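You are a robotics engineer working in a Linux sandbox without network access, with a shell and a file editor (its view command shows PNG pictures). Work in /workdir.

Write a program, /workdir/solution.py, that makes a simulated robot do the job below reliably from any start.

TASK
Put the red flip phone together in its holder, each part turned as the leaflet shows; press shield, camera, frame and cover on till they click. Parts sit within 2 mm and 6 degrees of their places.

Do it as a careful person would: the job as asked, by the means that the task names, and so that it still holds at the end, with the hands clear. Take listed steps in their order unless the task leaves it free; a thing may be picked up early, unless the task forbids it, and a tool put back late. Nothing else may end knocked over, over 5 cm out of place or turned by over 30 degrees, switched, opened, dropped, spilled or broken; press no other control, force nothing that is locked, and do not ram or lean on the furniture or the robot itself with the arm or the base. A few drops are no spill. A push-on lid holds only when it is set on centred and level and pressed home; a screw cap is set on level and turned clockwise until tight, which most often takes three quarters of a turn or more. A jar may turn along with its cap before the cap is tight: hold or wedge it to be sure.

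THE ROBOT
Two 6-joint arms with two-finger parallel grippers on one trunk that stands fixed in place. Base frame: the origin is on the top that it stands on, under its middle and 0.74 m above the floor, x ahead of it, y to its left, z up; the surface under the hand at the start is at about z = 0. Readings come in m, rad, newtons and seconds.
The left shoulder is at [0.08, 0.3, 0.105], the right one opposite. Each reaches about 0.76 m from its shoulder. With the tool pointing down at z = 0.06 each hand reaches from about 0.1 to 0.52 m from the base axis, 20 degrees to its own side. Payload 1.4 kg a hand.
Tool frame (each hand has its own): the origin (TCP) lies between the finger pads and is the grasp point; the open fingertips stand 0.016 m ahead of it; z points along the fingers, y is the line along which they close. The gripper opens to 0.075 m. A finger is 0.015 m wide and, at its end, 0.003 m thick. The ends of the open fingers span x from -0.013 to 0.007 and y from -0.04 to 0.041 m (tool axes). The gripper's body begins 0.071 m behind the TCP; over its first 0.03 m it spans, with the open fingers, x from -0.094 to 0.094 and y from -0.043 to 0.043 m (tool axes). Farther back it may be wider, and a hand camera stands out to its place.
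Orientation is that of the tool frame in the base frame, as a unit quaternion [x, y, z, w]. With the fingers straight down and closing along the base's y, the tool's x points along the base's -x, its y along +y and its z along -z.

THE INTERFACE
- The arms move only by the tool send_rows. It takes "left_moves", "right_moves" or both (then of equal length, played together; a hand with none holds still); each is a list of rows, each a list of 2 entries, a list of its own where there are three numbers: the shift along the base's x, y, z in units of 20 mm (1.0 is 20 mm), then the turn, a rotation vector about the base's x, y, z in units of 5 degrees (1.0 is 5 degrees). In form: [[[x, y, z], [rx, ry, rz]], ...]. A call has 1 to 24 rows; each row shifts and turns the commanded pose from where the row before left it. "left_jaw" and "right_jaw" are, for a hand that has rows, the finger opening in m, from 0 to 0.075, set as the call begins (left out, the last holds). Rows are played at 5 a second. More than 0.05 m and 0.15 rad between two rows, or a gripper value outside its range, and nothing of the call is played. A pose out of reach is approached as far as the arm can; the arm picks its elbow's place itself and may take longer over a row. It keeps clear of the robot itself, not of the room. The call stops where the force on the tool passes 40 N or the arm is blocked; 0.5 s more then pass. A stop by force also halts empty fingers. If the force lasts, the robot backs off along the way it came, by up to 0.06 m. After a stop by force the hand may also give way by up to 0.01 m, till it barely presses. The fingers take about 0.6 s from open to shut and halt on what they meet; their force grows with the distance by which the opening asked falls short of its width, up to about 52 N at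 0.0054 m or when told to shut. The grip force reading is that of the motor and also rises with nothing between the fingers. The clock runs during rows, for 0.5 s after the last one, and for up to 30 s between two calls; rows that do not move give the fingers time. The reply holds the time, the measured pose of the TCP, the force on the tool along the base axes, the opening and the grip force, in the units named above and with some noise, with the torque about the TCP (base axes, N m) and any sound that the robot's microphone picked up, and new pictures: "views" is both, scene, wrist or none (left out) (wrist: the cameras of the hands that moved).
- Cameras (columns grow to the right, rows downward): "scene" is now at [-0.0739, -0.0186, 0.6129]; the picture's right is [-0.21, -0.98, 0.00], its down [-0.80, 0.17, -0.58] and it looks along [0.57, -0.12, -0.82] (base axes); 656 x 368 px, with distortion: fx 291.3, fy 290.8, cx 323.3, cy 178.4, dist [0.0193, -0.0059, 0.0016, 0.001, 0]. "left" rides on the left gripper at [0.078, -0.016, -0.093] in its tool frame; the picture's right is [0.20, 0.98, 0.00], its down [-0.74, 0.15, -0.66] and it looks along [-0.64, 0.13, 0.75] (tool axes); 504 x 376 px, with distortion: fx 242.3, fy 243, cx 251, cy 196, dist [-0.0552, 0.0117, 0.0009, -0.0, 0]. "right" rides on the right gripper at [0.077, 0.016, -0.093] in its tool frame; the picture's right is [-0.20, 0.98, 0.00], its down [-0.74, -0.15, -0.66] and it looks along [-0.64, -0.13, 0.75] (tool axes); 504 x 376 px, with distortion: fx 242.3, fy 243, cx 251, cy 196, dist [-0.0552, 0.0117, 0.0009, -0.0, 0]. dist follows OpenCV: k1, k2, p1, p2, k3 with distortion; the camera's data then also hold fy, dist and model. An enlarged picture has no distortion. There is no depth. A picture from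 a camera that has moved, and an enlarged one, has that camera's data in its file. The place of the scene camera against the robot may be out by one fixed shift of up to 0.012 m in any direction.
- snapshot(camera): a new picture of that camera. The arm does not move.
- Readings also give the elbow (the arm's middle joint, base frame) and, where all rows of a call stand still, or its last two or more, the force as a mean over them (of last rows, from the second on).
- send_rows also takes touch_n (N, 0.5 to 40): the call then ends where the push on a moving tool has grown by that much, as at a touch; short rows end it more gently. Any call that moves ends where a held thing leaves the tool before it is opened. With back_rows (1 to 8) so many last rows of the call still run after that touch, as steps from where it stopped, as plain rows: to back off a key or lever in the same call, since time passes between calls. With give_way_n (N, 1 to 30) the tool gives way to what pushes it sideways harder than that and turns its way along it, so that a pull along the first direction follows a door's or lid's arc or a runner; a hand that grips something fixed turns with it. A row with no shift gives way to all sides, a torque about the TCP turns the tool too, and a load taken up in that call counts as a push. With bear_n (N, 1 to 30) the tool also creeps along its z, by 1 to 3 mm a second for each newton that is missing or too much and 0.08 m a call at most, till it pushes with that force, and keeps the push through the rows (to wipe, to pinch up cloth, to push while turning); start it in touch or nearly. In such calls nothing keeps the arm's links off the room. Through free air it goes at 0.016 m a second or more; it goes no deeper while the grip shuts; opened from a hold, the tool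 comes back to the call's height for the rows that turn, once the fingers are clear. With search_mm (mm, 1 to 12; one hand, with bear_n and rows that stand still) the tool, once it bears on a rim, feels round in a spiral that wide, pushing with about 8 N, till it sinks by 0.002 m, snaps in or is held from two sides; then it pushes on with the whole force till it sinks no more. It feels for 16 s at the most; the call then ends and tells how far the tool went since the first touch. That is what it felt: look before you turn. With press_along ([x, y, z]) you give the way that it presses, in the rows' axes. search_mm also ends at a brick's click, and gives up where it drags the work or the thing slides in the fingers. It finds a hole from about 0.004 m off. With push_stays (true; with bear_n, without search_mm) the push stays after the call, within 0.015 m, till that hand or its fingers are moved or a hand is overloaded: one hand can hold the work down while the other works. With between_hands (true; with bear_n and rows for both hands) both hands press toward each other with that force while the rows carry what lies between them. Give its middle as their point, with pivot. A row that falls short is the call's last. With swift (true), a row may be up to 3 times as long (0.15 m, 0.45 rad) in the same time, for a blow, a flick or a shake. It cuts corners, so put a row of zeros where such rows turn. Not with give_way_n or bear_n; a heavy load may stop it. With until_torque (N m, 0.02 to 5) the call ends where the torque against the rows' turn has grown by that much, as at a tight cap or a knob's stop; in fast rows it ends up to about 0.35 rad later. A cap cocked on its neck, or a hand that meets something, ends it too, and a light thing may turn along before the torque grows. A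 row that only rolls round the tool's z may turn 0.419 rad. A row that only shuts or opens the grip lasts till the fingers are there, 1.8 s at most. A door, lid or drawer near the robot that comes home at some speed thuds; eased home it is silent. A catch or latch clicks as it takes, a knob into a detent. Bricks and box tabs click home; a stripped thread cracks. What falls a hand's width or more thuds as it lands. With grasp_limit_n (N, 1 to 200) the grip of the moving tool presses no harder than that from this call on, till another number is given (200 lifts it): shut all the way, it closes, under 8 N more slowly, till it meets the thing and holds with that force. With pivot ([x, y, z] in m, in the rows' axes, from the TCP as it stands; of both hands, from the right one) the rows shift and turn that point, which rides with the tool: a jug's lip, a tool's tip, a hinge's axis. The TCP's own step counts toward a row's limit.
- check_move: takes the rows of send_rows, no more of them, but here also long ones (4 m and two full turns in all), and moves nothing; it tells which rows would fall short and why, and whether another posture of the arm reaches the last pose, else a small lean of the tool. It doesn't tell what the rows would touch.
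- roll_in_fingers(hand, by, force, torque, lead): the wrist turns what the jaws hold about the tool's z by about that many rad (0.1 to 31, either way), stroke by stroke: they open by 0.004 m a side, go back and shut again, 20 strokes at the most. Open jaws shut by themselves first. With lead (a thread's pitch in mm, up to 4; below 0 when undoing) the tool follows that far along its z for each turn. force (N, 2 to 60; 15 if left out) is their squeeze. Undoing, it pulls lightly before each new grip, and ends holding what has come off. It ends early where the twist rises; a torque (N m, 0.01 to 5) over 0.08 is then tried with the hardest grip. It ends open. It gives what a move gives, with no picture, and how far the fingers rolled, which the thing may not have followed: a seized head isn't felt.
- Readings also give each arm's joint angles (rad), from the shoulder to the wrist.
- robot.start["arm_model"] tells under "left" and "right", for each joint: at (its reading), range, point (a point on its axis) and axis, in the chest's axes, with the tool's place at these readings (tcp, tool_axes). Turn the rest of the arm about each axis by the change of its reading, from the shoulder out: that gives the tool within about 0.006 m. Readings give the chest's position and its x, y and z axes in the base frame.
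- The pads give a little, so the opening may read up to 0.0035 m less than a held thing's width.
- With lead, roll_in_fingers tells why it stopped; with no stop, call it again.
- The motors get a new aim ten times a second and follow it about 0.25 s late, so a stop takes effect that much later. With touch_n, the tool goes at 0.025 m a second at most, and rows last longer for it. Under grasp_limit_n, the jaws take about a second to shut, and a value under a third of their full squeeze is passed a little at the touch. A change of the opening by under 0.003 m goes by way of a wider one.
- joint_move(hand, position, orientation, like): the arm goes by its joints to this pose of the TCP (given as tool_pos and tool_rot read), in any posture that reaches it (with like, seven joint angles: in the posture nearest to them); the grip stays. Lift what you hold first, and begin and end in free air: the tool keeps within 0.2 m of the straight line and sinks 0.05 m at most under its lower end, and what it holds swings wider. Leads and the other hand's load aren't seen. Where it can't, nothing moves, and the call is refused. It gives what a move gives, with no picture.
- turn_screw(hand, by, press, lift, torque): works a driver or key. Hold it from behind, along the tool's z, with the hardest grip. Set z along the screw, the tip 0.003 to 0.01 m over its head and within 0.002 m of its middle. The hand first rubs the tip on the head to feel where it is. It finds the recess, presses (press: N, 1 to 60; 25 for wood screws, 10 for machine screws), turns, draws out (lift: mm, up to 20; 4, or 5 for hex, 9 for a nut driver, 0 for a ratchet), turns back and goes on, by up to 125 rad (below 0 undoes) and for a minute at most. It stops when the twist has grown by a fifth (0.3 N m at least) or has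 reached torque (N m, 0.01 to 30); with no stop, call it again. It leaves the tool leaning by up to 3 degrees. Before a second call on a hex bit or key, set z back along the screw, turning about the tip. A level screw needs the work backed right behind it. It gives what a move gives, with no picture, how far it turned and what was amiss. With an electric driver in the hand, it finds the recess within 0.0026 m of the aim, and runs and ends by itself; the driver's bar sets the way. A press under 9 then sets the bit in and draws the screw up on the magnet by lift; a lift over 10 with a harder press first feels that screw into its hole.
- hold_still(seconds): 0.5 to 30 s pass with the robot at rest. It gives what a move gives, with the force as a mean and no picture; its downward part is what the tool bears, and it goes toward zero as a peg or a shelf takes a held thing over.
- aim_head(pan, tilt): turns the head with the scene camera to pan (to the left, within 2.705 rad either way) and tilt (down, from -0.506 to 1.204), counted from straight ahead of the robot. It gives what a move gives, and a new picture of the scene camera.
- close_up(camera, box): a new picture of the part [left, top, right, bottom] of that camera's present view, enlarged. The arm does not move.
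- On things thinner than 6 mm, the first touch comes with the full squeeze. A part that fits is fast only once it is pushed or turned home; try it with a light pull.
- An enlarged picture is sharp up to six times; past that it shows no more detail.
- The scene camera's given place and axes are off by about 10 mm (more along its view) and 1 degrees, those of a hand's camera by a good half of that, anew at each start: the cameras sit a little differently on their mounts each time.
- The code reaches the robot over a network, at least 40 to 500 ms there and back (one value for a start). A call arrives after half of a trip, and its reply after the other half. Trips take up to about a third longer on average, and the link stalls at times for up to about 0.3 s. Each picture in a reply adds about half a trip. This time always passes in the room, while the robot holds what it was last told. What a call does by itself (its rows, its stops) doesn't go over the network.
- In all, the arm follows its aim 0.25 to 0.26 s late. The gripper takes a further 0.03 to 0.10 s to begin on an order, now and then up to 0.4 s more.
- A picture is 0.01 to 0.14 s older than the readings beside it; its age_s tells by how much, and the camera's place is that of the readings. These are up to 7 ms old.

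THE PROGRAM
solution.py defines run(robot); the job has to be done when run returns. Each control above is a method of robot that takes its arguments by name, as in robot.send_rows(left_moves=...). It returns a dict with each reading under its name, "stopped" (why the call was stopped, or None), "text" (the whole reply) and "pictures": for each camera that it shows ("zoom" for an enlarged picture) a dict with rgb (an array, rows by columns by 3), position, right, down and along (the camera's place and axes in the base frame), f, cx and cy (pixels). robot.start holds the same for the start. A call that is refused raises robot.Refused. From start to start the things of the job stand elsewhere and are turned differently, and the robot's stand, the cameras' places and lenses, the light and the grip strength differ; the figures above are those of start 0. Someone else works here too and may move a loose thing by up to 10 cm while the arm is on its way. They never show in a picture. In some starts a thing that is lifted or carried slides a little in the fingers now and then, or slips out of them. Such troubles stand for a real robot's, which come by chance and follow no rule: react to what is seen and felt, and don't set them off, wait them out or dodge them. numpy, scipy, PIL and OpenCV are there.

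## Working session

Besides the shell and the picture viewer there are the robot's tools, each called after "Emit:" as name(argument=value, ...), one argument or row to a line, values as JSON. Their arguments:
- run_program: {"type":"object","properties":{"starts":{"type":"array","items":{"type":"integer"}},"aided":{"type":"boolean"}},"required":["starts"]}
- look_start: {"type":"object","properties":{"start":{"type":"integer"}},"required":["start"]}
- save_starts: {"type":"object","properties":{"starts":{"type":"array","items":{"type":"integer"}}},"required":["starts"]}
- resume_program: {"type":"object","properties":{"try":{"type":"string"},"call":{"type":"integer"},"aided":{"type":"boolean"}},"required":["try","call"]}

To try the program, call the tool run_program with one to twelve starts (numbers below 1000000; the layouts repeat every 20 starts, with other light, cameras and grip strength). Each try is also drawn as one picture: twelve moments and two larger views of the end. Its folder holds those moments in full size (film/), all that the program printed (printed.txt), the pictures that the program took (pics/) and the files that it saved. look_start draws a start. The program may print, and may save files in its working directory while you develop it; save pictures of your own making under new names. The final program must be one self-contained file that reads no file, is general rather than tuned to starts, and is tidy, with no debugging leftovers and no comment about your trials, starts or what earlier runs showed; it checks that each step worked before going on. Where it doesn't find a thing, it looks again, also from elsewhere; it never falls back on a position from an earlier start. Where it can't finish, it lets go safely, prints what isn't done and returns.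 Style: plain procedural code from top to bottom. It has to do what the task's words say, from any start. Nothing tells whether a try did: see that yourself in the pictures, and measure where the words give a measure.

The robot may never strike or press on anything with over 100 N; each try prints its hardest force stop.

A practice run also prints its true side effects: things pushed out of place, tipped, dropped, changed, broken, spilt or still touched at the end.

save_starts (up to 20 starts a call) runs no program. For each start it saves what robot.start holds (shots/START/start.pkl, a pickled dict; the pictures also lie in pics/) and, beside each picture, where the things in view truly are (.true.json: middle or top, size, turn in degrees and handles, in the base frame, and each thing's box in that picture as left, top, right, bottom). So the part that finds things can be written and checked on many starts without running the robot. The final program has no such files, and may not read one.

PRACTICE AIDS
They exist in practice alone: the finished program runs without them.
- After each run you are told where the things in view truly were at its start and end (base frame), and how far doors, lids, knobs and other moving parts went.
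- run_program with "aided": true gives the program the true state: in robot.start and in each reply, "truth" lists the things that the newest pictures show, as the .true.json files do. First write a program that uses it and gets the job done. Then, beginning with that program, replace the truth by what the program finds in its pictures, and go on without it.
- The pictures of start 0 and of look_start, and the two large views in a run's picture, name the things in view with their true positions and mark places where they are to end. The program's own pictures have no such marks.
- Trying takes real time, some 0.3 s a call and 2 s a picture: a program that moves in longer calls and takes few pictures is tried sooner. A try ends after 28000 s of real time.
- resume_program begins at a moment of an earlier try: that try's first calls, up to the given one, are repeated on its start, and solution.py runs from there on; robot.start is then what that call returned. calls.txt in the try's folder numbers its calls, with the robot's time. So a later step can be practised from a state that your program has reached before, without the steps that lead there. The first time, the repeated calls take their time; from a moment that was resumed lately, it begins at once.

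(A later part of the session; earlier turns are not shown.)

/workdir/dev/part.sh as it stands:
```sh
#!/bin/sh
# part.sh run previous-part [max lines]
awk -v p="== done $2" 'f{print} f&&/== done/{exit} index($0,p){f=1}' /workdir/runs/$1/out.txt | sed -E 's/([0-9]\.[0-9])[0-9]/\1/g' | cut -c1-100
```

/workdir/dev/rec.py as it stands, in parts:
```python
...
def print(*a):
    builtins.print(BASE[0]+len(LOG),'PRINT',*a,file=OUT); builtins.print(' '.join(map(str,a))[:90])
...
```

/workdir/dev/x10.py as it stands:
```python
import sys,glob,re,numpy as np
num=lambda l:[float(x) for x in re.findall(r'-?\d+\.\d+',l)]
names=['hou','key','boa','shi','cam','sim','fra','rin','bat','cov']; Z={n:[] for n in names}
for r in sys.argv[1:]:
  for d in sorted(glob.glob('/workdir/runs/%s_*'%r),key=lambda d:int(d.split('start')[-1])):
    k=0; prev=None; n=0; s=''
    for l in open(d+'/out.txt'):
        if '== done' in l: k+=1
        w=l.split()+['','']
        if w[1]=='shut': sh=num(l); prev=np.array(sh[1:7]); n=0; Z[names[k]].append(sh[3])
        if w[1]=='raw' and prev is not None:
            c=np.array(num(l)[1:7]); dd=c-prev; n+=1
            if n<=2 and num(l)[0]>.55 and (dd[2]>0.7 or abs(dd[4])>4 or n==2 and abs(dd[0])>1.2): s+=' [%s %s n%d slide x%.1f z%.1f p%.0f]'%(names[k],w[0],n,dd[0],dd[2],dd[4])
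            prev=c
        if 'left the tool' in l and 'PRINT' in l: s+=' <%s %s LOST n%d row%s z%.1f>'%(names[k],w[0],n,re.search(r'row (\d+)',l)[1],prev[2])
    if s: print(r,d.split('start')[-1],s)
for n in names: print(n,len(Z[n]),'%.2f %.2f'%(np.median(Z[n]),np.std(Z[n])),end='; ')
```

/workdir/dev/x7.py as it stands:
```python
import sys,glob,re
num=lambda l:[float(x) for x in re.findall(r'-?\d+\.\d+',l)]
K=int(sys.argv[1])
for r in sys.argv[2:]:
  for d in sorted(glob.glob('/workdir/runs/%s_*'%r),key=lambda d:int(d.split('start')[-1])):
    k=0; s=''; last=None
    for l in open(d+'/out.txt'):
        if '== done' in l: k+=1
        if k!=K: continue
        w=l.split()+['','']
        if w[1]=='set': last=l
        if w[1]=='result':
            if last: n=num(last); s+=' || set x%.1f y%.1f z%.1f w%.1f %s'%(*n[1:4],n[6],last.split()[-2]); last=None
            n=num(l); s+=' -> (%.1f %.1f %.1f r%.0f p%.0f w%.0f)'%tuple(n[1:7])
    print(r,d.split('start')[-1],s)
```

```bash
cd /workdir/dev && for k in 1 2 3 4 8 9; do echo "-- $k"; python3 x7.py $k 037 034 | sed -e 's/ || set/|/g' -e 's/ -> /→/g' -e 's/^03. //' | cut -c1-150; done
```

```text
-- 1
90 | x0.0 y0.3 z7.7 w-0.0 Fz2→(0.2 0.2 0.1 r-0 p-0 w-0)
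91 →(-2.8 -3.9 -1.7 r-0 p1 w-0)| x-0.0 y-0.4 z8.1 w-0.0 Fz2→(0.1 -0.2 0.3 r0 p-0 w0)
92 | x0.0 y0.2 z9.4 w0.1 Fz1→(0.0 0.1 0.1 r0 p-0 w0)
93 | x0.1 y-0.2 z8.1 w-0.2 Fz2→(-0.8 2.0 2.5 r0 p-0 w-0)→(-0.8 1.9 2.3 r0 p-0 w-0)→(-0.8 1.9 2.4 r0 p-0 w-0)→(-0.7 1.9 2.4 r-0 p-0 w-0)→(-0.5 1.8 2.3 
94 | x-0.1 y0.3 z7.3 w0.0 Fz3→(-0.1 0.4 0.1 r-0 p-0 w-0)
95 | x0.2 y-0.3 z8.4 w-0.1 Fz1→(-0.3 0.1 0.2 r0 p-0 w-1)
96 | x0.2 y0.1 z8.6 w-0.2 Fz2→(0.1 0.2 0.2 r0 p-0 w-0)
97 | x-0.2 y-0.1 z6.4 w-0.1 Fz2→(0.2 0.4 0.1 r-0 p-0 w-0)
98 | x-0.1 y0.1 z6.6 w-0.4 Fz2→(0.2 0.2 0.1 r0 p-0 w-0)
99 | x-0.3 y-0.1 z8.5 w0.1 Fz1→(0.1 -0.1 0.3 r0 p-0 w0)
103 | x-0.2 y-0.0 z8.5 w-0.1 Fz2→(-0.1 0.1 0.1 r0 p-0 w-0)
104 | x-0.3 y-0.2 z40.1 w-0.8 Fz-2→(-3.5 2.6 3.1 r1 p2 w-1)→(-3.5 2.6 3.1 r1 p2 w-1)→(-3.3 2.5 3.1 r1 p2 w-1)→(-3.2 2.4 3.1 r1 p2 w-1)→(-2.7 1.9 3.1 r
60 | x0.3 y0.1 z8.2 w0.2 Fz2→(0.3 0.0 0.2 r0 p-0 w0)
61 | x0.2 y0.2 z8.8 w-0.1 Fz2→(0.0 0.1 0.2 r-0 p-0 w0)
64 | x-0.0 y0.1 z9.7 w0.1 Fz2→(-0.0 0.1 0.2 r0 p-0 w0)
65 | x-0.1 y0.3 z11.3 w-0.1 Fz2→(0.3 0.1 0.1 r0 p-0 w0)
66 →(0.3 0.1 -0.1 r-0 p1 w-0)| x0.1 y-0.2 z7.3 w-0.1 Fz3→(0.4 0.0 0.3 r-0 p-0 w0)
67 | x0.5 y-0.5 z8.8 w0.1 Fz2→(0.0 -0.1 0.2 r0 p-0 w0)
68 | x0.1 y0.2 z6.7 w-0.0 Fz3→(-0.0 0.2 0.2 r-0 p-0 w-0)
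71 | x0.2 y-0.0 z8.4 w-0.1 Fz2→(0.2 0.1 0.2 r-0 p-0 w-0)
72 | x-0.1 y0.1 z6.7 w-0.1 Fz2→(0.4 0.4 0.1 r-0 p-0 w-0)
75 | x0.3 y-0.2 z7.6 w-0.0 Fz2→(0.1 -0.1 0.2 r0 p-0 w-0)
78 | x-0.1 y0.2 z7.0 w-0.2 Fz2→(-0.1 0.3 0.1 r-0 p-0 w-0)
79 | x-0.2 y0.0 z8.7 w-0.0 Fz2→(0.2 0.1 0.1 r-0 p-0 w0)
-- 2
90 | x0.2 y-0.4 z5.1 w-0.1 Fz5→(0.2 -0.4 -0.1 r-1 p0 w-0)
91 | x0.1 y0.1 z4.0 w-0.0 Fz6→(0.3 0.3 0.3 r-1 p0 w-0)
92 | x0.1 y-0.1 z5.5 w-0.2 Fz5→(0.3 0.5 0.2 r-0 p0 w-0)
93 | x0.3 y0.2 z4.7 w-0.0 Fz7→(-0.3 -0.1 0.3 r-1 p1 w-0)→(0.2 -0.1 0.1 r-1 p0 w-0)
94 | x0.1 y0.2 z5.1 w0.0 Fz3→(0.2 0.4 0.0 r-1 p-0 w0)
95 | x-0.1 y0.2 z4.9 w0.0 Fz3→(-0.4 -0.3 0.0 r-1 p0 w0)
96 | x0.2 y-0.1 z4.8 w0.0 Fz5→(0.3 -0.3 -0.2 r-1 p-0 w0)
97 | x0.4 y-0.3 z4.1 w0.2 Fz7→(-0.2 0.1 0.1 r-1 p-1 w0)
98 | x0.3 y-0.2 z4.9 w0.0 Fz7→(-0.1 0.5 -0.0 r-0 p-0 w0)
99 | x0.3 y0.3 z4.0 w-0.0 Fz6→(0.2 0.2 0.1 r-1 p0 w-0)
103 | x0.3 y0.2 z3.8 w-0.2 Fz7→(-0.3 -0.2 0.2 r-0 p-0 w0)
104 | x0.2 y0.1 z4.3 w-0.1 Fz6→(0.3 0.4 0.0 r-0 p0 w0)
60 | x0.2 y0.2 z5.3 w0.1 Fz7→(0.1 -0.4 -0.1 r-1 p-0 w0)
61 | x0.4 y-0.1 z4.3 w0.0 Fz5→(0.3 0.2 -0.2 r-1 p-0 w0)
64 | x0.3 y0.3 z4.9 w-0.1 Fz3→(-0.5 -0.2 -0.1 r-1 p0 w-0)
65 | x-0.6 y0.3 z3.6 w-0.1 Fz7→(-0.5 0.5 -0.1 r-0 p-0 w0)
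66 | x0.1 y0.3 z5.3 w-0.1 Fz4→(0.3 0.4 0.1 r-1 p-0 w0)
67 | x0.2 y-0.0 z4.1 w-0.3 Fz3→(0.3 0.4 0.4 r-1 p0 w-0)→(0.2 -0.4 -0.2 r-1 p-0 w0)
68 | x0.1 y-0.0 z3.1 w-0.2 Fz8→(0.3 -0.1 0.2 r-1 p0 w0)
71 | x-0.1 y0.2 z4.0 w-0.1 Fz8→(-0.5 0.5 0.1 r-0 p-0 w0)
72 | x-0.2 y-0.0 z3.4 w-0.0 Fz8→(-0.3 0.5 0.2 r-1 p0 w0)
75 | x0.3 y-0.3 z4.7 w-0.1 Fz5→(0.1 -0.4 -0.1 r-1 p0 w0)
78 | x0.2 y0.1 z5.2 w-0.1 Fz3→(0.4 -0.4 -0.2 r-1 p-0 w0)
79 | x0.4 y-0.3 z3.9 w0.0 Fz6→(-0.4 0.5 0.1 r-1 p-0 w-0)
-- 3
90 | x0.2 y0.2 z1.5 w0.0 Fz2→(-0.2 0.4 1.5 r0 p0 w0)→(-0.1 0.0 0.2 r-0 p0 w0)
91 | x0.2 y-0.0 z0.0 w0.0 Fz2→(-0.0 0.1 -0.1 r-0 p0 w-0)
92 | x-0.0 y0.2 z1.8 w-0.5 Fz1→(0.0 0.0 -0.1 r0 p0 w0)
93 | x0.9 y-0.2 z-0.1 w-0.2 Fz1→(0.3 -0.2 -0.2 r-0 p0 w0)→(-0.0 0.0 -0.1 r0 p0 w0)
94 | x0.6 y0.2 z-0.5 w-0.4 Fz5→(-0.1 -0.0 -0.0 r0 p0 w-1)
95 | x0.1 y0.3 z-0.2 w-0.8 Fz3→(-0.0 -0.0 0.0 r0 p0 w-1)
96 | x0.3 y0.0 z-0.2 w-0.2 Fz2→(-0.1 -0.0 0.1 r-0 p0 w-0)
97 | x0.6 y-0.0 z-0.6 w-0.4 Fz2→(0.1 0.0 -0.3 r0 p0 w-0)
98 | x0.1 y0.0 z-0.0 w-0.7 Fz6→(-0.2 -0.1 0.3 r0 p0 w-1)
99 | x0.3 y0.1 z0.1 w-0.9 Fz7→(-0.1 0.0 0.1 r0 p0 w-1)
103 | x0.3 y0.1 z0.3 w-0.3 Fz1→(0.0 -0.0 -0.1 r0 p0 w-0)
104 | x0.3 y0.0 z-0.1 w-0.1 Fz1→(-0.1 0.0 0.1 r0 p0 w-0)
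60 | x0.2 y-0.3 z0.6 w-0.1 Fz3→(0.2 -0.1 1.0 r0 p-0 w-0)→(0.1 0.1 -0.2 r0 p0 w-0)
61 | x0.2 y0.1 z-0.0 w-0.1 Fz2→(-0.3 0.0 0.4 r-0 p1 w-0)
64 | x0.1 y0.2 z0.0 w-0.2 Fz3→(0.0 -0.0 -0.1 r-0 p0 w-0)
65 | x0.3 y-0.3 z4.7 w-0.1 Fz4→(0.1 0.2 1.4 r0 p0 w-1)→(-0.1 -0.0 0.2 r0 p0 w-1)
66 | x-0.2 y0.0 z0.4 w0.2 Fz4→(-0.2 -0.1 0.4 r0 p0 w0)→(-0.1 -0.1 0.2 r0 p1 w0)
67 | x-0.0 y-0.3 z1.0 w-0.1 Fz1→(0.1 0.0 -0.2 r0 p0 w-0)
68 | x0.6 y-0.0 z-0.4 w-0.0 Fz3→(0.1 0.1 -0.2 r0 p0 w-0)
71 | x-0.3 y0.0 z2.4 w-0.1 Fz3→(0.1 0.4 1.1 r0 p0 w1)→(0.0 0.0 -0.1 r-0 p0 w1)
72 | x-0.1 y-0.1 z0.5 w0.2 Fz7→(0.0 0.4 0.9 r-0 p-0 w-1)→(0.0 0.1 -0.1 r-0 p0 w-1)
75 | x0.2 y-0.4 z0.9 w-0.1 Fz9→(0.0 -0.4 1.2 r0 p0 w3)→(-0.0 -0.0 0.0 r0 p0 w3)
78 | x0.1 y0.2 z-0.2 w-0.4 Fz1→(-0.2 -0.0 0.2 r-0 p0 w-0)
79 | x0.0 y-0.1 z2.4 w0.0 Fz2→(0.1 0.2 1.3 r0 p0 w0)→(-0.1 -0.0 0.1 r0 p0 w-0)
-- 4
90 | x0.1 y0.2 z2.2 w0.0 Fz2→(0.3 0.0 0.8 r-0 p1 w3)→(-0.2 0.0 -0.0 r-0 p1 w2)
91 | x0.1 y-0.2 z0.4 w-0.1 Fz5→(0.2 0.3 0.7 r0 p1 w-1)→(0.1 0.0 -0.5 r0 p0 w-1)
92 | x0.6 y-0.1 z0.1 w-0.1 Fz3→(0.2 -0.0 0.7 r-1 p1 w-2)→(0.0 -0.0 -0.4 r-0 p0 w-1)
93 | x-0.2 y0.0 z2.3 w-0.1 Fz5→(-0.2 0.2 1.4 r-1 p1 w0)→(-0.4 -0.1 0.1 r-1 p1 w-0)
94 | x1.4 y-0.1 z-1.1 w0.1 Fz3→(-0.1 0.0 -0.1 r-0 p1 w-1)
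95 | x-1.0 y-0.9 z0.1 w-0.2 Fz4→(-4.6 -0.1 1.6 r-1 p16 w-1)| x0.7 y-0.1 z0.2 w-0.1 Fz2→(-0.1 -0.1 1.1 r2 p1 w0)→(-0.2 -0.0 0.1 r0 p1 w-0)
96 | x0.8 y-0.5 z-0.0 w0.1 Fz5→(-0.1 0.5 1.2 r1 p1 w-1)→(-0.3 -0.1 0.1 r-0 p1 w-2)
97 | x1.1 y-0.2 z-0.1 w-0.1 Fz5→(-0.7 0.2 1.4 r-0 p1 w2)→(-0.2 -0.1 0.0 r-1 p1 w0)
98 | x0.7 y0.0 z0.4 w0.2 Fz2→(-0.3 0.0 0.8 r-0 p1 w0)→(-0.2 -0.0 0.1 r-0 p1 w-0)
99 | x0.8 y-0.4 z-0.1 w0.2 Fz2→(0.0 -0.6 0.9 r-3 p1 w-1)→(-0.2 -0.0 0.0 r-0 p0 w-0)
103 →(-0.0 0.0 -0.8 r-4 p2 w1)→(-0.0 0.1 -0.0 r-3 p1 w0)→(-0.1 0.3 -0.2 r-0 p4 w1)
104 | x1.0 y-0.6 z0.4 w-0.5 Fz2→(-0.5 0.1 1.4 r-1 p1 w0)→(-0.2 -0.1 0.1 r-1 p1 w0)
60 | x-0.1 y-0.2 z2.6 w-0.0 Fz1→(0.3 0.1 0.7 r-1 p1 w0)→(-0.4 -0.1 0.2 r-1 p1 w-1)
61 | x0.6 y0.1 z1.9 w0.5 Fz2→(-0.3 -0.2 1.3 r-0 p1 w2)→(-0.4 -0.1 0.1 r-1 p1 w1)
64 | x-0.8 y-1.0 z0.3 w0.0 Fz4→(-0.3 -0.2 0.7 r0 p1 w-0)→(0.1 -0.0 -0.5 r0 p0 w-0)
65 | x0.4 y-0.2 z1.6 w0.4 Fz2→(0.1 -0.1 1.4 r-1 p1 w1)→(-0.3 -0.1 0.3 r-1 p0 w-0)
66 | x1.0 y-0.2 z-0.1 w-0.2 Fz4→(0.0 -0.3 0.6 r-1 p1 w-2)→(0.2 -0.1 -0.6 r-0 p1 w-2)
67 | x-0.7 y-0.7 z0.3 w-0.1 Fz2→(-2.1 -0.7 1.1 r-0 p5 w-1)| x0.7 y0.1 z-0.6 w0.2 Fz5→(-0.2 0.0 0.0 r0 p1 w1)
68 | x0.9 y-0.2 z-0.7 w-0.1 Fz6→(-0.2 -0.1 -0.0 r-1 p1 w-2)→(-0.8 -0.7 0.9 r-1 p1 w-1)| x0.4 y-1.0 z0.2 w-0.8 Fz2→(-0.7 0.1 -0.1 r0 p2 w-0)→(-0.7 0.1 
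71 | x-0.8 y0.3 z0.6 w-0.4 Fz2→(-0.2 -0.2 -0.5 r-1 p2 w-1)
72 | x0.7 y-0.1 z-0.4 w-0.4 Fz8→(0.1 -0.2 -0.6 r-0 p1 w-1)→(-0.0 -0.1 -0.5 r-1 p1 w-1)
75 | x0.0 y-0.1 z2.4 w-0.1 Fz3→(-0.0 0.1 1.2 r0 p1 w-0)→(-0.5 -0.1 0.2 r-1 p1 w-0)
78 | x0.8 y-0.2 z0.3 w-0.5 Fz3→(-0.0 0.1 1.1 r0 p1 w-0)→(-0.1 -0.1 -0.1 r-1 p1 w-1)
79 | x0.5 y-0.3 z-1.0 w-0.5 Fz3→(-0.2 -0.1 -0.5 r-0 p-0 w-1)→(-0.0 -0.1 -0.5 r-0 p0 w-1)
-- 8
90 | x0.1 y-0.4 z5.4 w-0.5 Fz4→(0.0 0.0 -0.2 r-0 p-1 w-0)
91 | x0.3 y-0.2 z5.4 w-0.3 Fz5→(0.4 0.1 -0.1 r-0 p-1 w-1)
92 | x0.4 y0.3 z7.2 w0.0 Fz5→(-0.0 0.2 -0.1 r-0 p-0 w1)
93 | x0.9 y0.2 z4.7 w-0.1 Fz7→(0.6 -0.1 0.1 r-0 p-1 w-0)
94 
95 | x0.3 y-0.2 z6.1 w0.0 Fz7→(0.2 -0.1 -0.1 r-1 p-1 w-1)
96 | x0.3 y0.3 z6.5 w-0.0 Fz2→(-0.1 -0.2 -0.1 r-0 p-1 w-1)
97 | x-0.0 y-0.1 z5.9 w-0.2 Fz6→(0.6 -0.2 -0.2 r-0 p-1 w-1)
98 
99 | x0.5 y-0.6 z4.9 w-0.3 Fz4→(0.2 -0.2 -0.1 r0 p-0 w1)
103 →(-0.4 -3.3 -1.2 r3 p11 w4)
104 | x0.3 y-0.1 z5.8 w-0.1 Fz1→(0.0 0.1 -0.2 r0 p-1 w-0)
60 | x0.9 y-0.6 z3.9 w-0.6 Fz4→(0.1 -0.1 -0.3 r-0 p-1 w1)
61 | x0.4 y0.1 z6.8 w-0.2 Fz2→(0.1 0.1 0.0 r-0 p-1 w-1)
64 
65 →(0.4 -2.9 -3.0 r3 p9 w2)| x-0.3 y-0.3 z6.6 w0.1 Fz8→(-0.0 -0.2 -0.3 r0 p-1 w0)
66 | x0.4 y-0.1 z5.4 w-0.5 Fz6→(-0.1 0.2 -0.2 r-0 p-1 w-0)
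67 | x0.5 y0.0 z4.8 w-0.4 Fz4→(0.3 -0.1 -0.1 r-0 p-1 w-0)
68 | x0.2 y-0.6 z5.7 w-0.0 Fz7→(1.5 2.5 2.4 r12 p2 w1)→(0.0 -0.1 -0.3 r-1 p-1 w-1)
71 | x0.1 y-0.3 z5.8 w-0.3 Fz2→(0.4 0.2 -0.9 r1 p-3 w0)
72 | x0.1 y0.1 z6.0 w-0.4 Fz3→(-0.1 -0.4 -0.3 r0 p-2 w-0)
75 | x-0.3 y-0.4 z8.0 w-0.0 Fz8→(-0.3 0.0 -0.1 r-0 p-1 w-0)
78 | x0.6 y0.4 z4.8 w-0.5 Fz5→(0.5 0.3 -0.1 r-0 p-1 w-0)
79 | x-0.4 y-0.0 z6.1 w0.2 Fz9→(0.0 -0.0 -0.1 r-0 p-1 w-1)
-- 9
90 | x-0.2 y-0.1 z0.1 w-0.1 Fz6→(-0.2 0.2 0.1 r-0 p-0 w-0)→(0.3 0.1 -0.1 r-0 p0 w-0)
91 | x-0.1 y1.1 z1.2 w-0.0 Fz3→(-0.0 0.1 -0.1 r-0 p-0 w0)→(0.3 0.1 -0.1 r-0 p-0 w0)
92 | x-1.0 y0.0 z0.5 w-0.2 Fz6→(-0.2 0.1 -0.0 r-0 p-0 w0)→(0.6 0.1 -0.3 r-1 p0 w0)
93 | x0.2 y-0.0 z2.5 w-0.2 Fz2→(-0.1 0.1 0.1 r-0 p-0 w-0)→(-0.1 0.1 0.1 r-0 p-0 w-0)
94 
95 | x0.2 y0.2 z1.7 w-0.1 Fz4→(-0.0 0.5 1.1 r-0 p-0 w-0)→(0.5 0.1 -0.2 r-0 p0 w-0)
96 →(-0.5 9.2 1.1 r-5 p-1 w-1)| x-1.2 y0.1 z0.7 w-0.2 Fz5→(-0.2 0.1 -0.1 r-0 p-0 w-0)→(-0.3 0.1 -0.1 r-0 p-0 w0)
97 | x-1.1 y0.1 z0.6 w-0.2 Fz3→(-0.0 0.1 -0.1 r-0 p-0 w-0)→(-0.1 0.1 -0.1 r-0 p-0 w-0)
98 
99 | x-0.6 y-0.2 z0.4 w-0.1 Fz3→(-0.5 0.1 0.1 r-1 p-0 w0)→(-0.2 0.1 0.1 r-0 p-0 w0)
103 
104 | x-1.1 y-0.2 z0.6 w0.1 Fz8→(-0.2 0.1 -0.0 r-0 p-0 w0)→(-0.1 0.1 -0.1 r-0 p-0 w0)
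60 | x-1.1 y-0.0 z0.4 w0.1 Fz6→(-0.2 0.2 -0.1 r-0 p0 w0)→(0.1 0.1 -0.1 r-0 p0 w0)
61 | x0.1 y-0.2 z1.6 w0.1 Fz1→(0.1 0.2 1.2 r-0 p-0 w0)→(-0.1 0.2 -0.0 r-0 p-0 w0)
64 
65 | x-1.4 y0.0 z0.7 w-0.4 Fz3→(-0.2 -0.0 -0.1 r-0 p-0 w-0)→(-0.3 0.0 -0.1 r-0 p-0 w-0)
66 | x-0.4 y1.0 z0.6 w-0.1 Fz3→(-0.1 0.1 0.1 r-0 p-0 w-0)→(0.2 0.1 -0.0 r-0 p-0 w-0)
67 | x-0.8 y0.1 z1.1 w0.1 Fz4→(-0.1 0.2 -0.0 r-0 p-0 w0)→(-0.2 0.2 0.0 r-0 p-0 w0)
68 | x-0.5 y-0.4 z3.5 w0.0 Fz1→(-0.1 -0.1 1.1 r-0 p0 w-0)→(-0.1 0.1 -0.1 r-0 p-0 w-0)
71 | x-0.2 y-0.0 z0.2 w-0.1 Fz3→(-0.2 0.2 0.0 r-0 p-0 w0)→(0.1 0.2 -0.0 r-0 p-0 w-0)
72 | x-0.2 y0.3 z0.2 w0.0 Fz9→(0.0 0.1 -0.0 r-0 p-0 w0)→(0.0 0.2 -0.1 r-0 p-0 w0)
75 | x-1.0 y-0.4 z0.9 w-0.1 Fz4→(-0.2 0.1 -0.1 r-0 p-0 w-0)→(-0.2 0.1 -0.1 r-0 p-0 w0)
78 | x-1.1 y-0.1 z0.6 w-0.1 Fz3→(-0.1 0.1 -0.1 r-0 p-0 w0)→(-0.1 0.1 -0.1 r-0 p-0 w0)
79 | x-0.4 y0.0 z0.3 w-0.1 Fz3→(-0.3 0.1 0.1 r-0 p-0 w-0)→(-0.3 0.0 0.0 r-0 p-1 w-0)
```

```bash
cd /workdir/dev && ls ../runs | cut -c1-3 | uniq -c | tr '\n' ' '; python3 x10.py 020 021 022 023 024 036 2>&1 | cut -c1-220 | tail -30; for d in ../runs/035_*; do echo $d $(grep -h "left" $d/printed.txt | cut -c1-60 | tr '\n' ';'); done
```

```text
      1 002       1 003       1 004       1 005       1 006       1 007       1 008       1 009       3 010       2 011       1 012       1 013       1 014       2 015       1 016       2 017       1 018       4 019       4 020       3 021       1 022      10 023      10 024       2 025       2 026       2 027       2 028       2 029       2 030       1 031       2 032       2 033      12 034      10 035       4 036      12 037 020 9  <hou 36 LOST n0 row8 z-3.4> <cov 559 LOST n0 row11 z-1.2>
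023 2  [cam 253 n1 slide x-2.2 z0.7 p1]
023 9  [cam 264 n1 slide x-1.7 z1.7 p0]
023 15  [shi 197 n2 slide x3.3 z-2.7 p-1] [cam 256 n1 slide x-4.1 z1.0 p0] [cam 258 n2 slide x1.3 z-1.1 p-1]
023 21  <key 95 LOST n3 row10 z0.9> [cam 363 n1 slide x-1.3 z1.3 p1] <cov 674 LOST n0 row6 z0.2> [cov 711 n2 slide x2.3 z-0.7 p-3]
023 24  [shi 213 n2 slide x1.5 z-1.5 p-1] [cam 342 n1 slide x-2.0 z0.7 p0] [cov 647 n2 slide x0.2 z2.3 p0]
023 30  [shi 340 n1 slide x-0.6 z1.4 p0] [cam 555 n1 slide x-2.1 z0.9 p1] [sim 643 n1 slide x-1.3 z-1.9 p7] [bat 1344 n2 slide x0.3 z2.8 p4]
023 36  [cam 231 n1 slide x-2.8 z0.7 p1]
023 39  <boa 141 LOST n0 row8 z-1.8> [cam 320 n1 slide x-2.4 z0.9 p0] <sim 412 LOST n4 row4 z-3.5>
024 38  <hou 45 LOST n1 row21 z3.2> <boa 142 LOST n1 row9 z-2.3>
024 42  [hou 70 n2 slide x-0.0 z7.0 p2] <boa 131 LOST n1 row9 z-0.6> <boa 149 LOST n0 row8 z-0.1> [shi 212 n2 slide x0.3 z1.8 p1] [cam 243 n2 slide x2.0 z-2.3 p-2] <bat 545 LOST n1 row22 z2.6>
024 43  <boa 128 LOST n3 row11 z-2.0>
024 50  <sim 359 LOST n0 row4 z-1.0>
hou 32 2.63 2.69; key 23 0.66 0.84; boa 35 -1.12 4.79; shi 23 0.29 1.31; cam 20 1.64 1.19; sim 20 -1.73 1.36; fra 30 2.10 1.05; rin 16 1.30 0.83; bat 15 2.53 1.71; cov 16 0.54 0.76; 
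../runs/035_start80
../runs/035_start81
../runs/035_start82
../runs/035_start83
../runs/035_start84
../runs/035_start85 board: stopped in row 6 (left hand): the held thing left the;
../runs/035_start86
../runs/035_start87 sim: stopped in row 5 (right hand): the held thing left the ;
../runs/035_start88
../runs/035_start89 board: stopped in row 8 (left hand): the held thing left the;ringer: stopped in row 3 (right hand): the held thing left t;
```

```bash
cd /workdir/dev && cat > x11.py <<'EOF'
import sys,glob,re,numpy as np
num=lambda l:[float(x) for x in re.findall(r'-?\d+\.\d+',l)]
names=['hou','key','boa','shi','cam','sim','fra','rin','bat','cov']
tag=sys.argv[1]; R={}
for r in sys.argv[2:]:
  for d in sorted(glob.glob('/workdir/runs/%s_*'%r),key=lambda d:int(d.split('start')[-1])):
    k=0
    for l in open(d+'/out.txt'):
        if '== done' in l: k+=1
        if ' '+tag+' ' in l and 'PRINT' not in l: R.setdefault(k,[]).append((num(l)[0],d.split('start')[-1]+':'+l.split()[0],num(l)[3]))
for k in sorted(R):
    v=sorted(R[k]); print(names[k],len(v),'med %.2f'%v[len(v)//2][0],' '.join('%.2f@%s(z%.0f)'%x for x in (v[:8] if tag in('result','raw') else [x for x in v if x[0]>0.38][:16])))
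EOF
python3 x11.py result 034 037 036; echo; python3 x11.py alone 034 037 036 024; echo; python3 x11.py closer 034 037 036 024
```

```text
hou 24 med 0.84 0.77@66:67(z-0) 0.78@65:64(z-0) 0.79@71:67(z0) 0.81@95:106(z-0) 0.82@72:67(z0) 0.82@75:95(z-0) 0.82@90:94(z-0) 0.83@93:101(z-0)
key 44 med 1.00 0.28@66:90(z-0) 0.34@91:108(z-2) 0.55@93:133(z3) 0.64@93:172(z2) 0.65@91:161(z0) 0.97@66:138(z0) 0.99@98:124(z0) 0.99@99:165(z0)
boa 26 med 0.81 0.73@72:186(z0) 0.75@103:186(z0) 0.75@93:338(z0) 0.75@99:221(z0) 0.76@64:192(z-0) 0.76@65:167(z-0) 0.76@79:193(z0) 0.77@66:189(z0)
shi 33 med 0.98 0.65@60:176(z1) 0.94@72:239(z1) 0.94@75:222(z1) 0.95@79:228(z1) 0.96@71:185(z1) 0.96@90:242(z1) 0.97@91:258(z-0) 0.97@93:391(z-0)
cam 50 med 0.91 0.45@103:242(z-1) 0.49@103:297(z-0) 0.49@103:319(z-0) 0.58@61:303(z1) 0.59@68:245(z1) 0.80@66:285(z1) 0.81@93:454(z1) 0.82@64:264(z1)
sim 55 med 0.97 0.76@91:442(z1) 0.78@91:427(z1) 0.85@71:287(z0) 0.86@78:296(z0) 0.90@104:393(z1) 0.91@104:419(z0) 0.91@93:580(z0) 0.91@98:372(z1)
fra 46 med 0.69 0.45@94:400(z2) 0.56@71:380(z0) 0.60@65:451(z-0) 0.60@90:451(z0) 0.61@61:468(z0) 0.61@79:485(z-0) 0.61@93:645(z-0) 0.64@103:431(z0)
rin 36 med 0.86 0.21@95:469(z2) 0.28@91:642(z-1) 0.44@71:432(z-0) 0.54@65:491(z1) 0.54@93:695(z-1) 0.75@78:452(z-0) 0.79@96:590(z2) 0.80@96:603(z2)
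bat 23 med 0.72 0.26@103:508(z-1) 0.30@65:516(z-3) 0.61@68:613(z2) 0.66@79:587(z-0) 0.67@68:626(z-0) 0.68@66:511(z-0) 0.68@75:598(z-0) 0.68@95:610(z-0)
cov 41 med 0.95 0.62@96:702(z1) 0.87@99:515(z0) 0.89@65:646(z-0) 0.89@66:545(z0) 0.89@66:565(z-0) 0.91@99:541(z0) 0.92@65:669(z-0) 0.92@92:582(z-0)

hou 41 med 0.81 0.70@75:36(z2) 0.73@34:33(z4) 0.76@65:36(z3) 0.76@75:63(z2) 0.76@90:65(z-1) 0.77@78:37(z2) 0.77@98:61(z3) 0.78@38:33(z3) 0.78@96:60(z-0) 0.78@96:91(z-1) 0.79@56:65(z-1) 0.79@94:55(z5) 0.79@95:54(z1) 0.79@95:68(z10) 0.80@31:33(z3) 0.80@42:59(z1)
key 6 med 1.00 1.00@104:173(z24) 1.00@91:121(z5) 1.00@93:188(z23) 1.00@93:263(z23)
boa 12 med 0.91 0.44@38:259(z13) 0.72@38:146(z8) 0.87@42:135(z12) 0.88@42:153(z11) 0.89@38:289(z7) 0.91@38:207(z7) 0.91@38:232(z8) 0.92@38:344(z2) 0.93@38:172(z8) 0.93@38:186(z8) 0.93@38:307(z2) 0.93@38:324(z2)
cam 4 med 0.86 0.72@103:245(z34) 0.82@95:259(z24) 0.86@67:263(z25) 0.95@68:248(z24)
sim 25 med 0.51 0.39@48:754(z11) 0.40@48:785(z-10) 0.41@48:816(z-8) 0.42@48:594(z15) 0.43@48:626(z-5) 0.43@48:690(z14) 0.43@48:722(z-6) 0.46@48:658(z-4) 0.46@48:848(z-31) 0.51@64:295(z3) 0.51@64:423(z5) 0.51@64:520(z2) 0.51@64:552(z5) 0.52@64:359(z5) 0.52@64:455(z4) 0.52@64:584(z5)
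fra 43 med 0.87 0.66@79:439(z1) 0.68@99:355(z-2) 0.71@60:287(z7) 0.75@71:322(z2) 0.79@66:367(z6) 0.82@42:394(z1) 0.83@104:431(z3) 0.83@34:342(z-1) 0.83@94:368(z1) 0.84@34:370(z1) 0.84@50:434(z0) 0.84@65:400(z0) 0.84@90:398(z0) 0.85@31:460(z1) 0.85@37:302(z4) 0.85@72:397(z1)
rin 16 med 0.35 0.42@98:499(z25) 0.86@71:435(z27) 0.86@91:645(z30) 0.87@96:517(z28) 0.87@96:605(z29)
bat 17 med 0.71 0.45@65:518(z13) 0.47@103:510(z-9) 0.53@103:619(z27) 0.59@103:577(z-33) 0.68@103:569(z-42) 0.69@103:614(z-12) 0.70@103:630(z14) 0.71@103:588(z-17) 0.71@103:601(z-17) 0.85@103:521(z3) 0.89@103:683(z14) 0.90@65:543(z8) 0.92@65:557(z7) 0.94@65:529(z7) 0.94@91:706(z8) 0.95@65:569(z7)
cov 1 med 0.88 0.88@96:704(z31)

hou 41 med 0.80 0.73@95:69(z10) 0.74@75:64(z2) 0.75@56:66(z-0) 0.76@34:34(z4) 0.76@48:33(z4) 0.76@65:37(z4) 0.76@66:38(z6) 0.76@96:92(z-1) 0.77@78:38(z2) 0.77@90:66(z-0) 0.77@96:61(z-0) 0.77@98:62(z4) 0.78@31:34(z4) 0.78@38:34(z3) 0.79@79:42(z-0) 0.79@91:56(z3)
key 4 med 1.00 1.00@104:174(z24) 1.00@91:122(z6) 1.00@93:189(z23) 1.00@93:264(z22)
boa 12 med 0.89 0.45@38:260(z13) 0.79@42:154(z12) 0.83@38:147(z7) 0.87@38:187(z8) 0.87@38:233(z8) 0.88@38:173(z8) 0.89@38:208(z8) 0.89@42:136(z12) 0.90@38:290(z7) 0.91@38:325(z2) 0.91@38:345(z2) 0.93@38:308(z2)
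cam 4 med 0.91 0.69@103:246(z37) 0.84@67:264(z26) 0.91@95:260(z25) 1.00@68:249(z26)
sim 21 med 0.52 0.40@48:595(z14) 0.40@48:817(z-8) 0.49@64:521(z3) 0.50@48:849(z-55) 0.50@64:296(z3) 0.51@64:617(z4) 0.52@64:328(z4) 0.53@64:360(z4) 0.53@64:392(z4) 0.53@64:424(z4) 0.53@64:456(z4) 0.53@64:489(z4) 0.53@64:553(z4) 0.54@64:585(z4) 0.96@91:478(z25) 0.99@79:403(z24)
fra 42 med 0.86 0.61@79:440(z1) 0.65@99:356(z-2) 0.71@60:288(z7) 0.73@71:323(z2) 0.78@66:368(z6) 0.80@42:395(z1) 0.81@90:399(z0) 0.82@50:435(z0) 0.83@104:432(z4) 0.83@65:401(z0) 0.83@93:591(z3) 0.83@94:369(z1) 0.83@98:411(z1) 0.84@34:371(z1) 0.84@56:410(z3) 0.84@72:398(z1)
rin 5 med 0.86 0.86@71:436(z28) 0.86@91:646(z31) 0.87@96:518(z29) 0.87@96:606(z30)
bat 17 med 0.66 0.40@103:511(z-7) 0.41@65:519(z14) 0.50@103:578(z-32) 0.54@103:589(z-16) 0.54@103:602(z-16) 0.54@103:615(z-9) 0.61@103:570(z-39) 0.66@103:631(z16) 0.89@103:684(z15) 0.94@103:640(z6) 0.98@103:522(z4) 1.00@65:530(z8) 1.00@65:544(z9) 1.00@65:558(z9) 1.00@65:570(z8) 1.00@91:707(z8)
cov 1 med 0.97 0.97@96:705(z31)
```

```bash
cd /workdir/dev && sh part.sh 037_start103 shield | sed -n 8,32p; sh part.sh 037_start103 ringer | sed -n 8,60p
```

```text
228 pick 3.7 [-0.3 -0.8 0.1 | -0.3 -0.1 0.0] Fz0 s0.9
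229 shut 9.9 [-2.0 0.1 3.0 | 0.1 -4.3 -0.1] -0.5 Fz5 s0.9
231 raw 0.3 [-0.6 6.5 3.3 | -1.2 -4.3 -0.8] 8.5
232 raw 0.4 [-3.1 9.3 3.0 | 0.2 -4.5 0.4] 8.5
232 PRINT camera: the camera is not in the hand as it was
233    ! send_rows ['stopped in row 1 (right hand): the held thing left the tool; the commanded pose
233 PRINT camera: stopped in row 1 (right hand): the held thing left the tool; the commanded pose is
234 PRINT camera: the camera is not in the hand as it was
242 result 0.4 [-0.0 0.0 -0.8 | -3.5 1.7 0.5] 0.0
245 on rest 1.0 [0.0 0.0 -0.0 | -0.0 -0.0 -0.2] 0.2
245 on rest 0.3 [9.1 -7.7 -0.0 | -0.0 0.0 -2.5] 0.4
245 alone 0.7 [405.4 -21.8 33.8 | 1.3 -2.2 -0.3]
246 closer 0.6 [403.0 -21.2 37.3 | 1.4 -2.9 -0.0]
246 grasp right 0.0 [-4.0 0.0 2.8 | 0.0 -4.0 0.0]
247 pick 15.1 [-6.0 -0.9 -2.7 | 0.8 -3.5 0.7] Fz-2 s0.6
249 pick 15.1 [0.9 -0.0 1.2 | 0.9 -2.5 0.7] Fz0 s0.4
251 pick 15.1 [8.4 -0.1 -4.8 | -1.1 -0.9 -0.2] Fz2 s0.5
253 pick 15.1 [-2.0 0.4 -1.0 | -2.2 -0.7 -1.0] Fz1 s0.4
253 pick 2.0 [-0.7 0.1 -14.1 | -2.2 -0.7 -1.0] Fz1 s0.4
255 pick 2.0 [-7.5 1.5 -0.5 | -1.2 -0.7 1.2] Fz1 s0.6
257 pick 2.0 [2.0 0.1 1.4 | 0.9 0.2 1.1] Fz2 s0.6
262 bias 4.8 [3.5 -0.6 -3.3 | 0.0 0.0 0.0] Fz6 s0.5
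264 pick 3.0 [3.0 -0.4 -1.3 | 2.7 3.2 1.3] Fz0 s0.5
266 pick 3.0 [2.1 -0.3 -3.4 | -0.5 1.4 1.4] Fz2 s0.6
268 pick 3.0 [5.1 -0.9 -4.0 | -1.3 -0.0 -2.1] Fz2 s0.6
490 pick 3.7 [-4.0 -0.7 7.0 | 0.7 6.5 0.4] Fz2 s0.6
492 pick 3.7 [-7.3 0.0 1.9 | 0.5 3.3 0.2] Fz3 s0.7
494 pick 3.7 [0.0 -0.5 0.6 | 0.2 0.0 -0.0] Fz2 s0.7
495 shut 33.3 [-3.7 0.7 2.4 | -0.3 -4.0 0.2] -0.7 Fz-1 s0.7
497 raw 0.9 [-4.4 0.0 2.2 | 0.2 -4.1 0.0] 33.3
498    ! send_rows ['stopped in row 7 (right hand): the held thing left the tool; the commanded pose
498 PRINT battery: stopped in row 7 (right hand): the held thing left the tool; the commanded pose i
500 PRINT battery: the battery is not in the hand as it was
508 result 0.2 [-0.4 -3.3 -1.1 | 3.4 11.3 3.6] 5.1
510 on rest 0.3 [0.0 -0.0 0.0 | 0.0 -0.0 -0.1] 0.3
510 on rest 0.3 [-6.6 1.4 -0.0 | -0.0 -0.0 -0.0] 0.5
510 alone 0.4 [377.9 -15.0 -9.2 | 5.8 3.1 4.3]
511 closer 0.4 [376.8 -14.8 -7.2 | 4.6 4.8 3.2]
519 rest 0.8 [400.9 184.8 0.0 | 0.0 0.0 -14.0]
519 rest 0.6 [471.0 -247.5 0.0 | 0.0 0.0 1.5]
519 lead 0.8 [463.6 -261.1 6.0 | 0.0 0.0 -3.0]
521 on rest 0.4 [-0.4 0.0 0.0 | 0.0 -0.0 0.2] 0.6
521 on rest 0.3 [-5.7 -6.5 -0.0 | -0.0 0.0 -0.0] 0.8
521 alone 0.8 [467.2 -238.1 3.2 | -2.1 -1.5 -4.4]
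522 closer 0.9 [466.8 -238.0 3.8 | -2.2 -1.4 -4.4]
522 grasp right 0.0 [-4.0 0.0 2.8 | 0.0 -4.0 0.0]
523 pick 15.5 [3.1 24.0 -37.3 | -2.9 -1.5 -2.8] Fz-1 s0.9
525 pick 15.5 [0.7 2.1 1.9 | 0.0 -0.6 0.5] Fz-0 s0.9
525 pick 3.7 [1.0 1.6 -9.7 | 0.0 -0.6 0.5] Fz-0 s0.9
527 pick 3.7 [1.8 1.0 -5.7 | -0.0 -0.7 0.7] Fz11 s0.9
529 pick 3.7 [0.3 0.4 -5.7 | 0.0 -0.2 0.6] Fz6 s0.9
531 pick 3.7 [0.7 0.3 -5.6 | 0.0 0.0 0.3] Fz16 s1.0
533 shut 29.4 [-4.0 2.4 9.0 | 0.7 -4.2 -0.3] -0.3 Fz13 s1.0
533 PRINT battery: the fingers have not shut on the battery
539 on rest 0.7 [-6.0 2.3 0.0 | 0.0 -0.0 -3.9] 0.8
539 on rest 0.7 [-5.7 1.4 0.0 | -0.0 0.0 -3.6] 0.9
539 grasp right 0.0 [-4.0 0.0 2.8 | 0.0 -4.0 0.0]
540 pick 14.8 [-11.7 -2.1 -51.3 | -0.1 -15.8 0.0] Fz-1 s0.7
542 PRINT battery: the battery is no longer where it was
548 on rest 0.6 [-0.0 0.0 0.0 | -0.0 0.0 0.2] 0.5
548 on rest 0.3 [-12.2 -5.5 0.0 | 0.0 -0.0 0.0] 0.9
548 grasp right 0.0 [-4.0 0.0 2.8 | 0.0 -4.0 0.0]
549 pick 14.1 [-4.5 -34.1 -103.1 | 10.9 -13.0 7.1] Fz-0 s0.3
550    ! send_rows ['stops so far: 1, the hardest at 40 N', 'stopped in row 6 (right hand): the forc
550 PRINT battery: stopped in row 6 (right hand): the force on the tool passed its limit at 40 N (th
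551    ! send_rows ['stops so far: 1, the hardest at 40 N']
552    ! send_rows ['stops so far: 1, the hardest at 40 N']
553    ! send_rows ['stops so far: 1, the hardest at 40 N']
554    ! send_rows ['stops so far: 1, the hardest at 40 N']
555 on rest 0.5 [-0.0 -0.8 -0.0 | -0.0 0.0 -0.6] 0.4
555 on rest 0.3 [-2.4 -12.3 -0.0 | -0.0 0.0 -0.1] 0.8
555 grasp right 0.0 [-4.0 0.0 2.8 | 0.0 -4.0 0.0]
556    ! send_rows ['stops so far: 1, the hardest at 40 N']
556 pick 15.5 [43.2 30.8 -100.3 | -0.2 4.2 2.2] Fz0 s0.3
557    ! send_rows ['stops so far: 2, the hardest at 60 N', 'stopped in row 7 (right hand): the forc
557 PRINT battery: stopped in row 7 (right hand): the force on the tool passed its limit at 60 N (th
558    ! send_rows ['stops so far: 2, the hardest at 60 N']
559    ! send_rows ['stops so far: 2, the hardest at 60 N']
```

```bash
cd /workdir/dev && for s in 91 98; do sh part.sh 037_start$s camera | grep -E "result|nudge|slid|PRINT|shut" | head -22; echo; done;  sh part.sh 037_start96 frame | grep -E "result|nudge|slid|PRINT|shut" | head -16; echo; sh part.sh 037_start93 housing | grep -E "result|nudge|slid|PRINT|shut" | head -16
```

```text
342 shut 14.6 [-2.2 1.1 -3.1 | -0.1 -4.4 0.0] -1.2 Fz4 s0.9
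410 result 1.0 [-0.2 -2.4 1.1 | -7.0 0.8 -1.1] 2.7
419 nudge 0.0 [3.1 8.4 0.0 | 0.0 0.0 0.0] Fz2 s0.8
420 slid 0.0 [0.2 1.0 -3.9 | -1.4 0.5 0.2] Fz5 s0.8
427 result 0.7 [0.0 -2.4 0.6 | -5.9 0.6 -0.9] 2.6
434 nudge 0.0 [-0.8 10.9 0.0 | 0.0 0.0 0.0] Fz2 s0.8
435 slid 0.0 [-0.7 3.5 -3.1 | -1.5 0.0 0.7] Fz8 s0.8
442 result 0.7 [-0.0 -2.2 1.0 | -7.3 0.6 -1.0] 2.5
451 nudge 0.0 [2.1 13.2 0.0 | 0.0 0.0 0.0] Fz2 s0.8
452 slid 0.0 [0.3 4.4 -4.3 | -2.0 0.0 0.8] Fz4 s0.8
459 result 1.0 [-0.0 -2.2 1.0 | -7.1 0.9 -1.2] 2.5
466 nudge 0.0 [1.8 15.7 0.0 | 0.0 0.0 0.0] Fz-0 s0.8
467 slid 0.0 [1.9 7.6 -3.7 | -1.7 -0.0 0.9] Fz4 s0.8
474 result 1.0 [-0.0 -2.0 1.0 | -7.1 0.9 -1.4] 2.4
501 shut 10.6 [-6.0 4.1 -1.3 | 0.2 -3.6 0.1] -1.7 Fz6 s0.9
501 PRINT sim: the fingers have not shut on the sim
510 result 0.9 [0.2 0.1 0.1 | 0.9 1.4 -0.5] 0.3

268 shut 14.5 [-3.4 0.9 -3.3 | 0.0 -4.1 0.0] -0.7 Fz2 s0.9
299 result 0.9 [-1.4 0.2 1.1 | -0.9 4.1 -3.4] 1.9
306 nudge 0.0 [7.4 -3.5 0.0 | 0.0 0.0 0.0] Fz2 s0.8
307 slid 0.0 [6.8 -3.5 -2.1 | 0.1 -0.1 -0.3] Fz2 s0.8
314 result 1.0 [-1.1 0.2 0.7 | -0.5 4.2 -3.3] 1.6
321 nudge 0.0 [9.6 -4.1 0.0 | 0.0 0.0 0.0] Fz-0 s0.7
322 slid 0.0 [7.6 -2.9 -2.8 | 0.4 -0.1 0.4] Fz2 s0.7
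329 result 1.0 [-0.9 0.2 0.7 | -0.5 4.2 -3.4] 1.4
334 nudge 0.0 [11.9 -4.9 0.0 | 0.0 0.0 0.0] Fz1 s0.8
335 slid 0.0 [11.0 -4.2 -4.0 | 0.2 -0.1 -0.0] Fz4 s0.8
342 result 1.0 [-0.9 0.2 0.9 | -0.5 4.2 -3.3] 1.4
349 nudge 0.0 [14.4 -7.9 0.0 | 0.0 0.0 0.0] Fz2 s0.7
350 slid 0.0 [9.4 -4.9 -4.2 | 0.8 0.7 -0.0] Fz6 s0.7
357 result 1.0 [-0.6 0.2 0.8 | -0.6 4.1 -3.2] 1.1
364 PRINT sim: the sim is no longer where it was
372 result 0.9 [-0.8 0.2 1.2 | 0.9 4.5 -3.1] 1.3
379 nudge 0.0 [6.8 -3.0 0.0 | 0.0 0.0 0.0] Fz2 s0.7
380 slid 0.0 [1.7 -0.8 -3.0 | 0.5 0.8 0.1] Fz6 s0.7
387 result 1.0 [-0.6 0.1 0.8 | 0.4 3.7 -3.2] 1.1
392 nudge 0.0 [9.1 -2.2 0.0 | 0.0 0.0 0.0] Fz0 s0.7
393 slid 0.0 [3.0 -1.3 -2.5 | -0.1 1.2 0.2] Fz7 s0.7
400 result 0.9 [0.4 -0.2 0.0 | 0.4 1.7 -1.3] 0.6

432 shut 18.8 [-3.0 -0.7 1.9 | -0.0 -17.8 -0.1] -0.5 Fz1 s0.9
457 result 0.8 [-2.9 0.4 2.1 | 0.0 13.8 0.0] 2.9
464 nudge 0.0 [8.9 -5.3 0.0 | 0.0 0.0 0.0] Fz-3 s0.7
465 slid 0.0 [9.7 -4.0 -4.3 | 0.3 -0.4 -0.0] Fz3 s0.7
472 result 0.8 [-3.0 0.4 2.3 | -0.1 14.0 0.0] 3.0
477 nudge 0.0 [11.5 -7.5 0.0 | 0.0 0.0 0.0] Fz2 s0.7
478 slid 0.0 [12.1 -7.2 -5.8 | 0.3 -0.4 -0.4] Fz-1 s0.7
485 result 0.8 [-2.7 0.2 2.1 | 0.0 13.6 0.0] 2.7
490 nudge 0.0 [13.7 -5.0 0.0 | 0.0 0.0 0.0] Fz2 s0.7
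491 slid 0.0 [13.9 -2.6 -4.8 | 0.6 -0.7 -0.0] Fz2 s0.7
498 result 0.8 [-3.1 0.2 2.6 | -0.3 13.8 0.0] 3.1
505 nudge 0.0 [16.6 -8.0 0.0 | 0.0 0.0 0.0] Fz2 s0.7
506 slid 0.0 [12.6 -4.0 -5.7 | 1.1 0.4 0.0] Fz2 s0.7
513 result 0.8 [-2.9 -0.0 2.4 | -0.1 13.8 0.0] 2.9
538 shut 14.8 [-2.3 0.9 1.6 | -0.9 -5.4 -0.5] -1.7 Fz-1 s0.8
538 PRINT ringer: the fingers have not shut on the ringer

111 shut 41.3 [-4.1 0.4 0.9 | 0.6 -4.1 -0.1] -1.2 Fz-0 s0.8
133 result 0.5 [-0.7 1.9 2.5 | 0.0 -0.1 -0.0] 2.0
138 nudge 0.0 [6.7 -8.0 0.0 | 0.0 0.0 0.0] Fz3 s0.8
139 slid 0.0 [2.5 -4.5 -3.7 | 0.4 0.7 -0.0] Fz5 s0.8
146 result 1.0 [-0.8 1.9 2.3 | 0.0 -0.2 -0.0] 1.9
151 nudge 0.0 [9.3 -10.4 0.0 | 0.0 0.0 0.0] Fz3 s0.8
152 slid 0.0 [3.0 -4.7 -2.3 | 0.5 1.3 -0.0] Fz6 s0.8
159 result 1.0 [-0.7 1.8 2.3 | 0.0 -0.2 -0.0] 1.8
164 nudge 0.0 [11.7 -12.8 0.0 | 0.0 0.0 0.0] Fz2 s0.8
165 slid 0.0 [3.9 -6.0 -1.4 | 1.1 1.7 -0.0] Fz5 s0.8
172 result 0.6 [-0.6 1.8 2.4 | -0.0 -0.1 -0.0] 1.8
177 nudge 0.0 [14.1 -15.3 0.0 | 0.0 0.0 0.0] Fz2 s0.8
178 slid 0.0 [5.6 -7.8 -2.4 | 1.3 1.7 -0.1] Fz4 s0.8
185 result 1.0 [-0.4 1.7 2.3 | -0.0 -0.1 0.0] 1.8
199 shut 51.8 [-3.8 -0.8 0.7 | -0.3 -3.8 0.1] -1.5 Fz3 s0.9
199 PRINT key mat: the fingers have not shut on the key mat
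```

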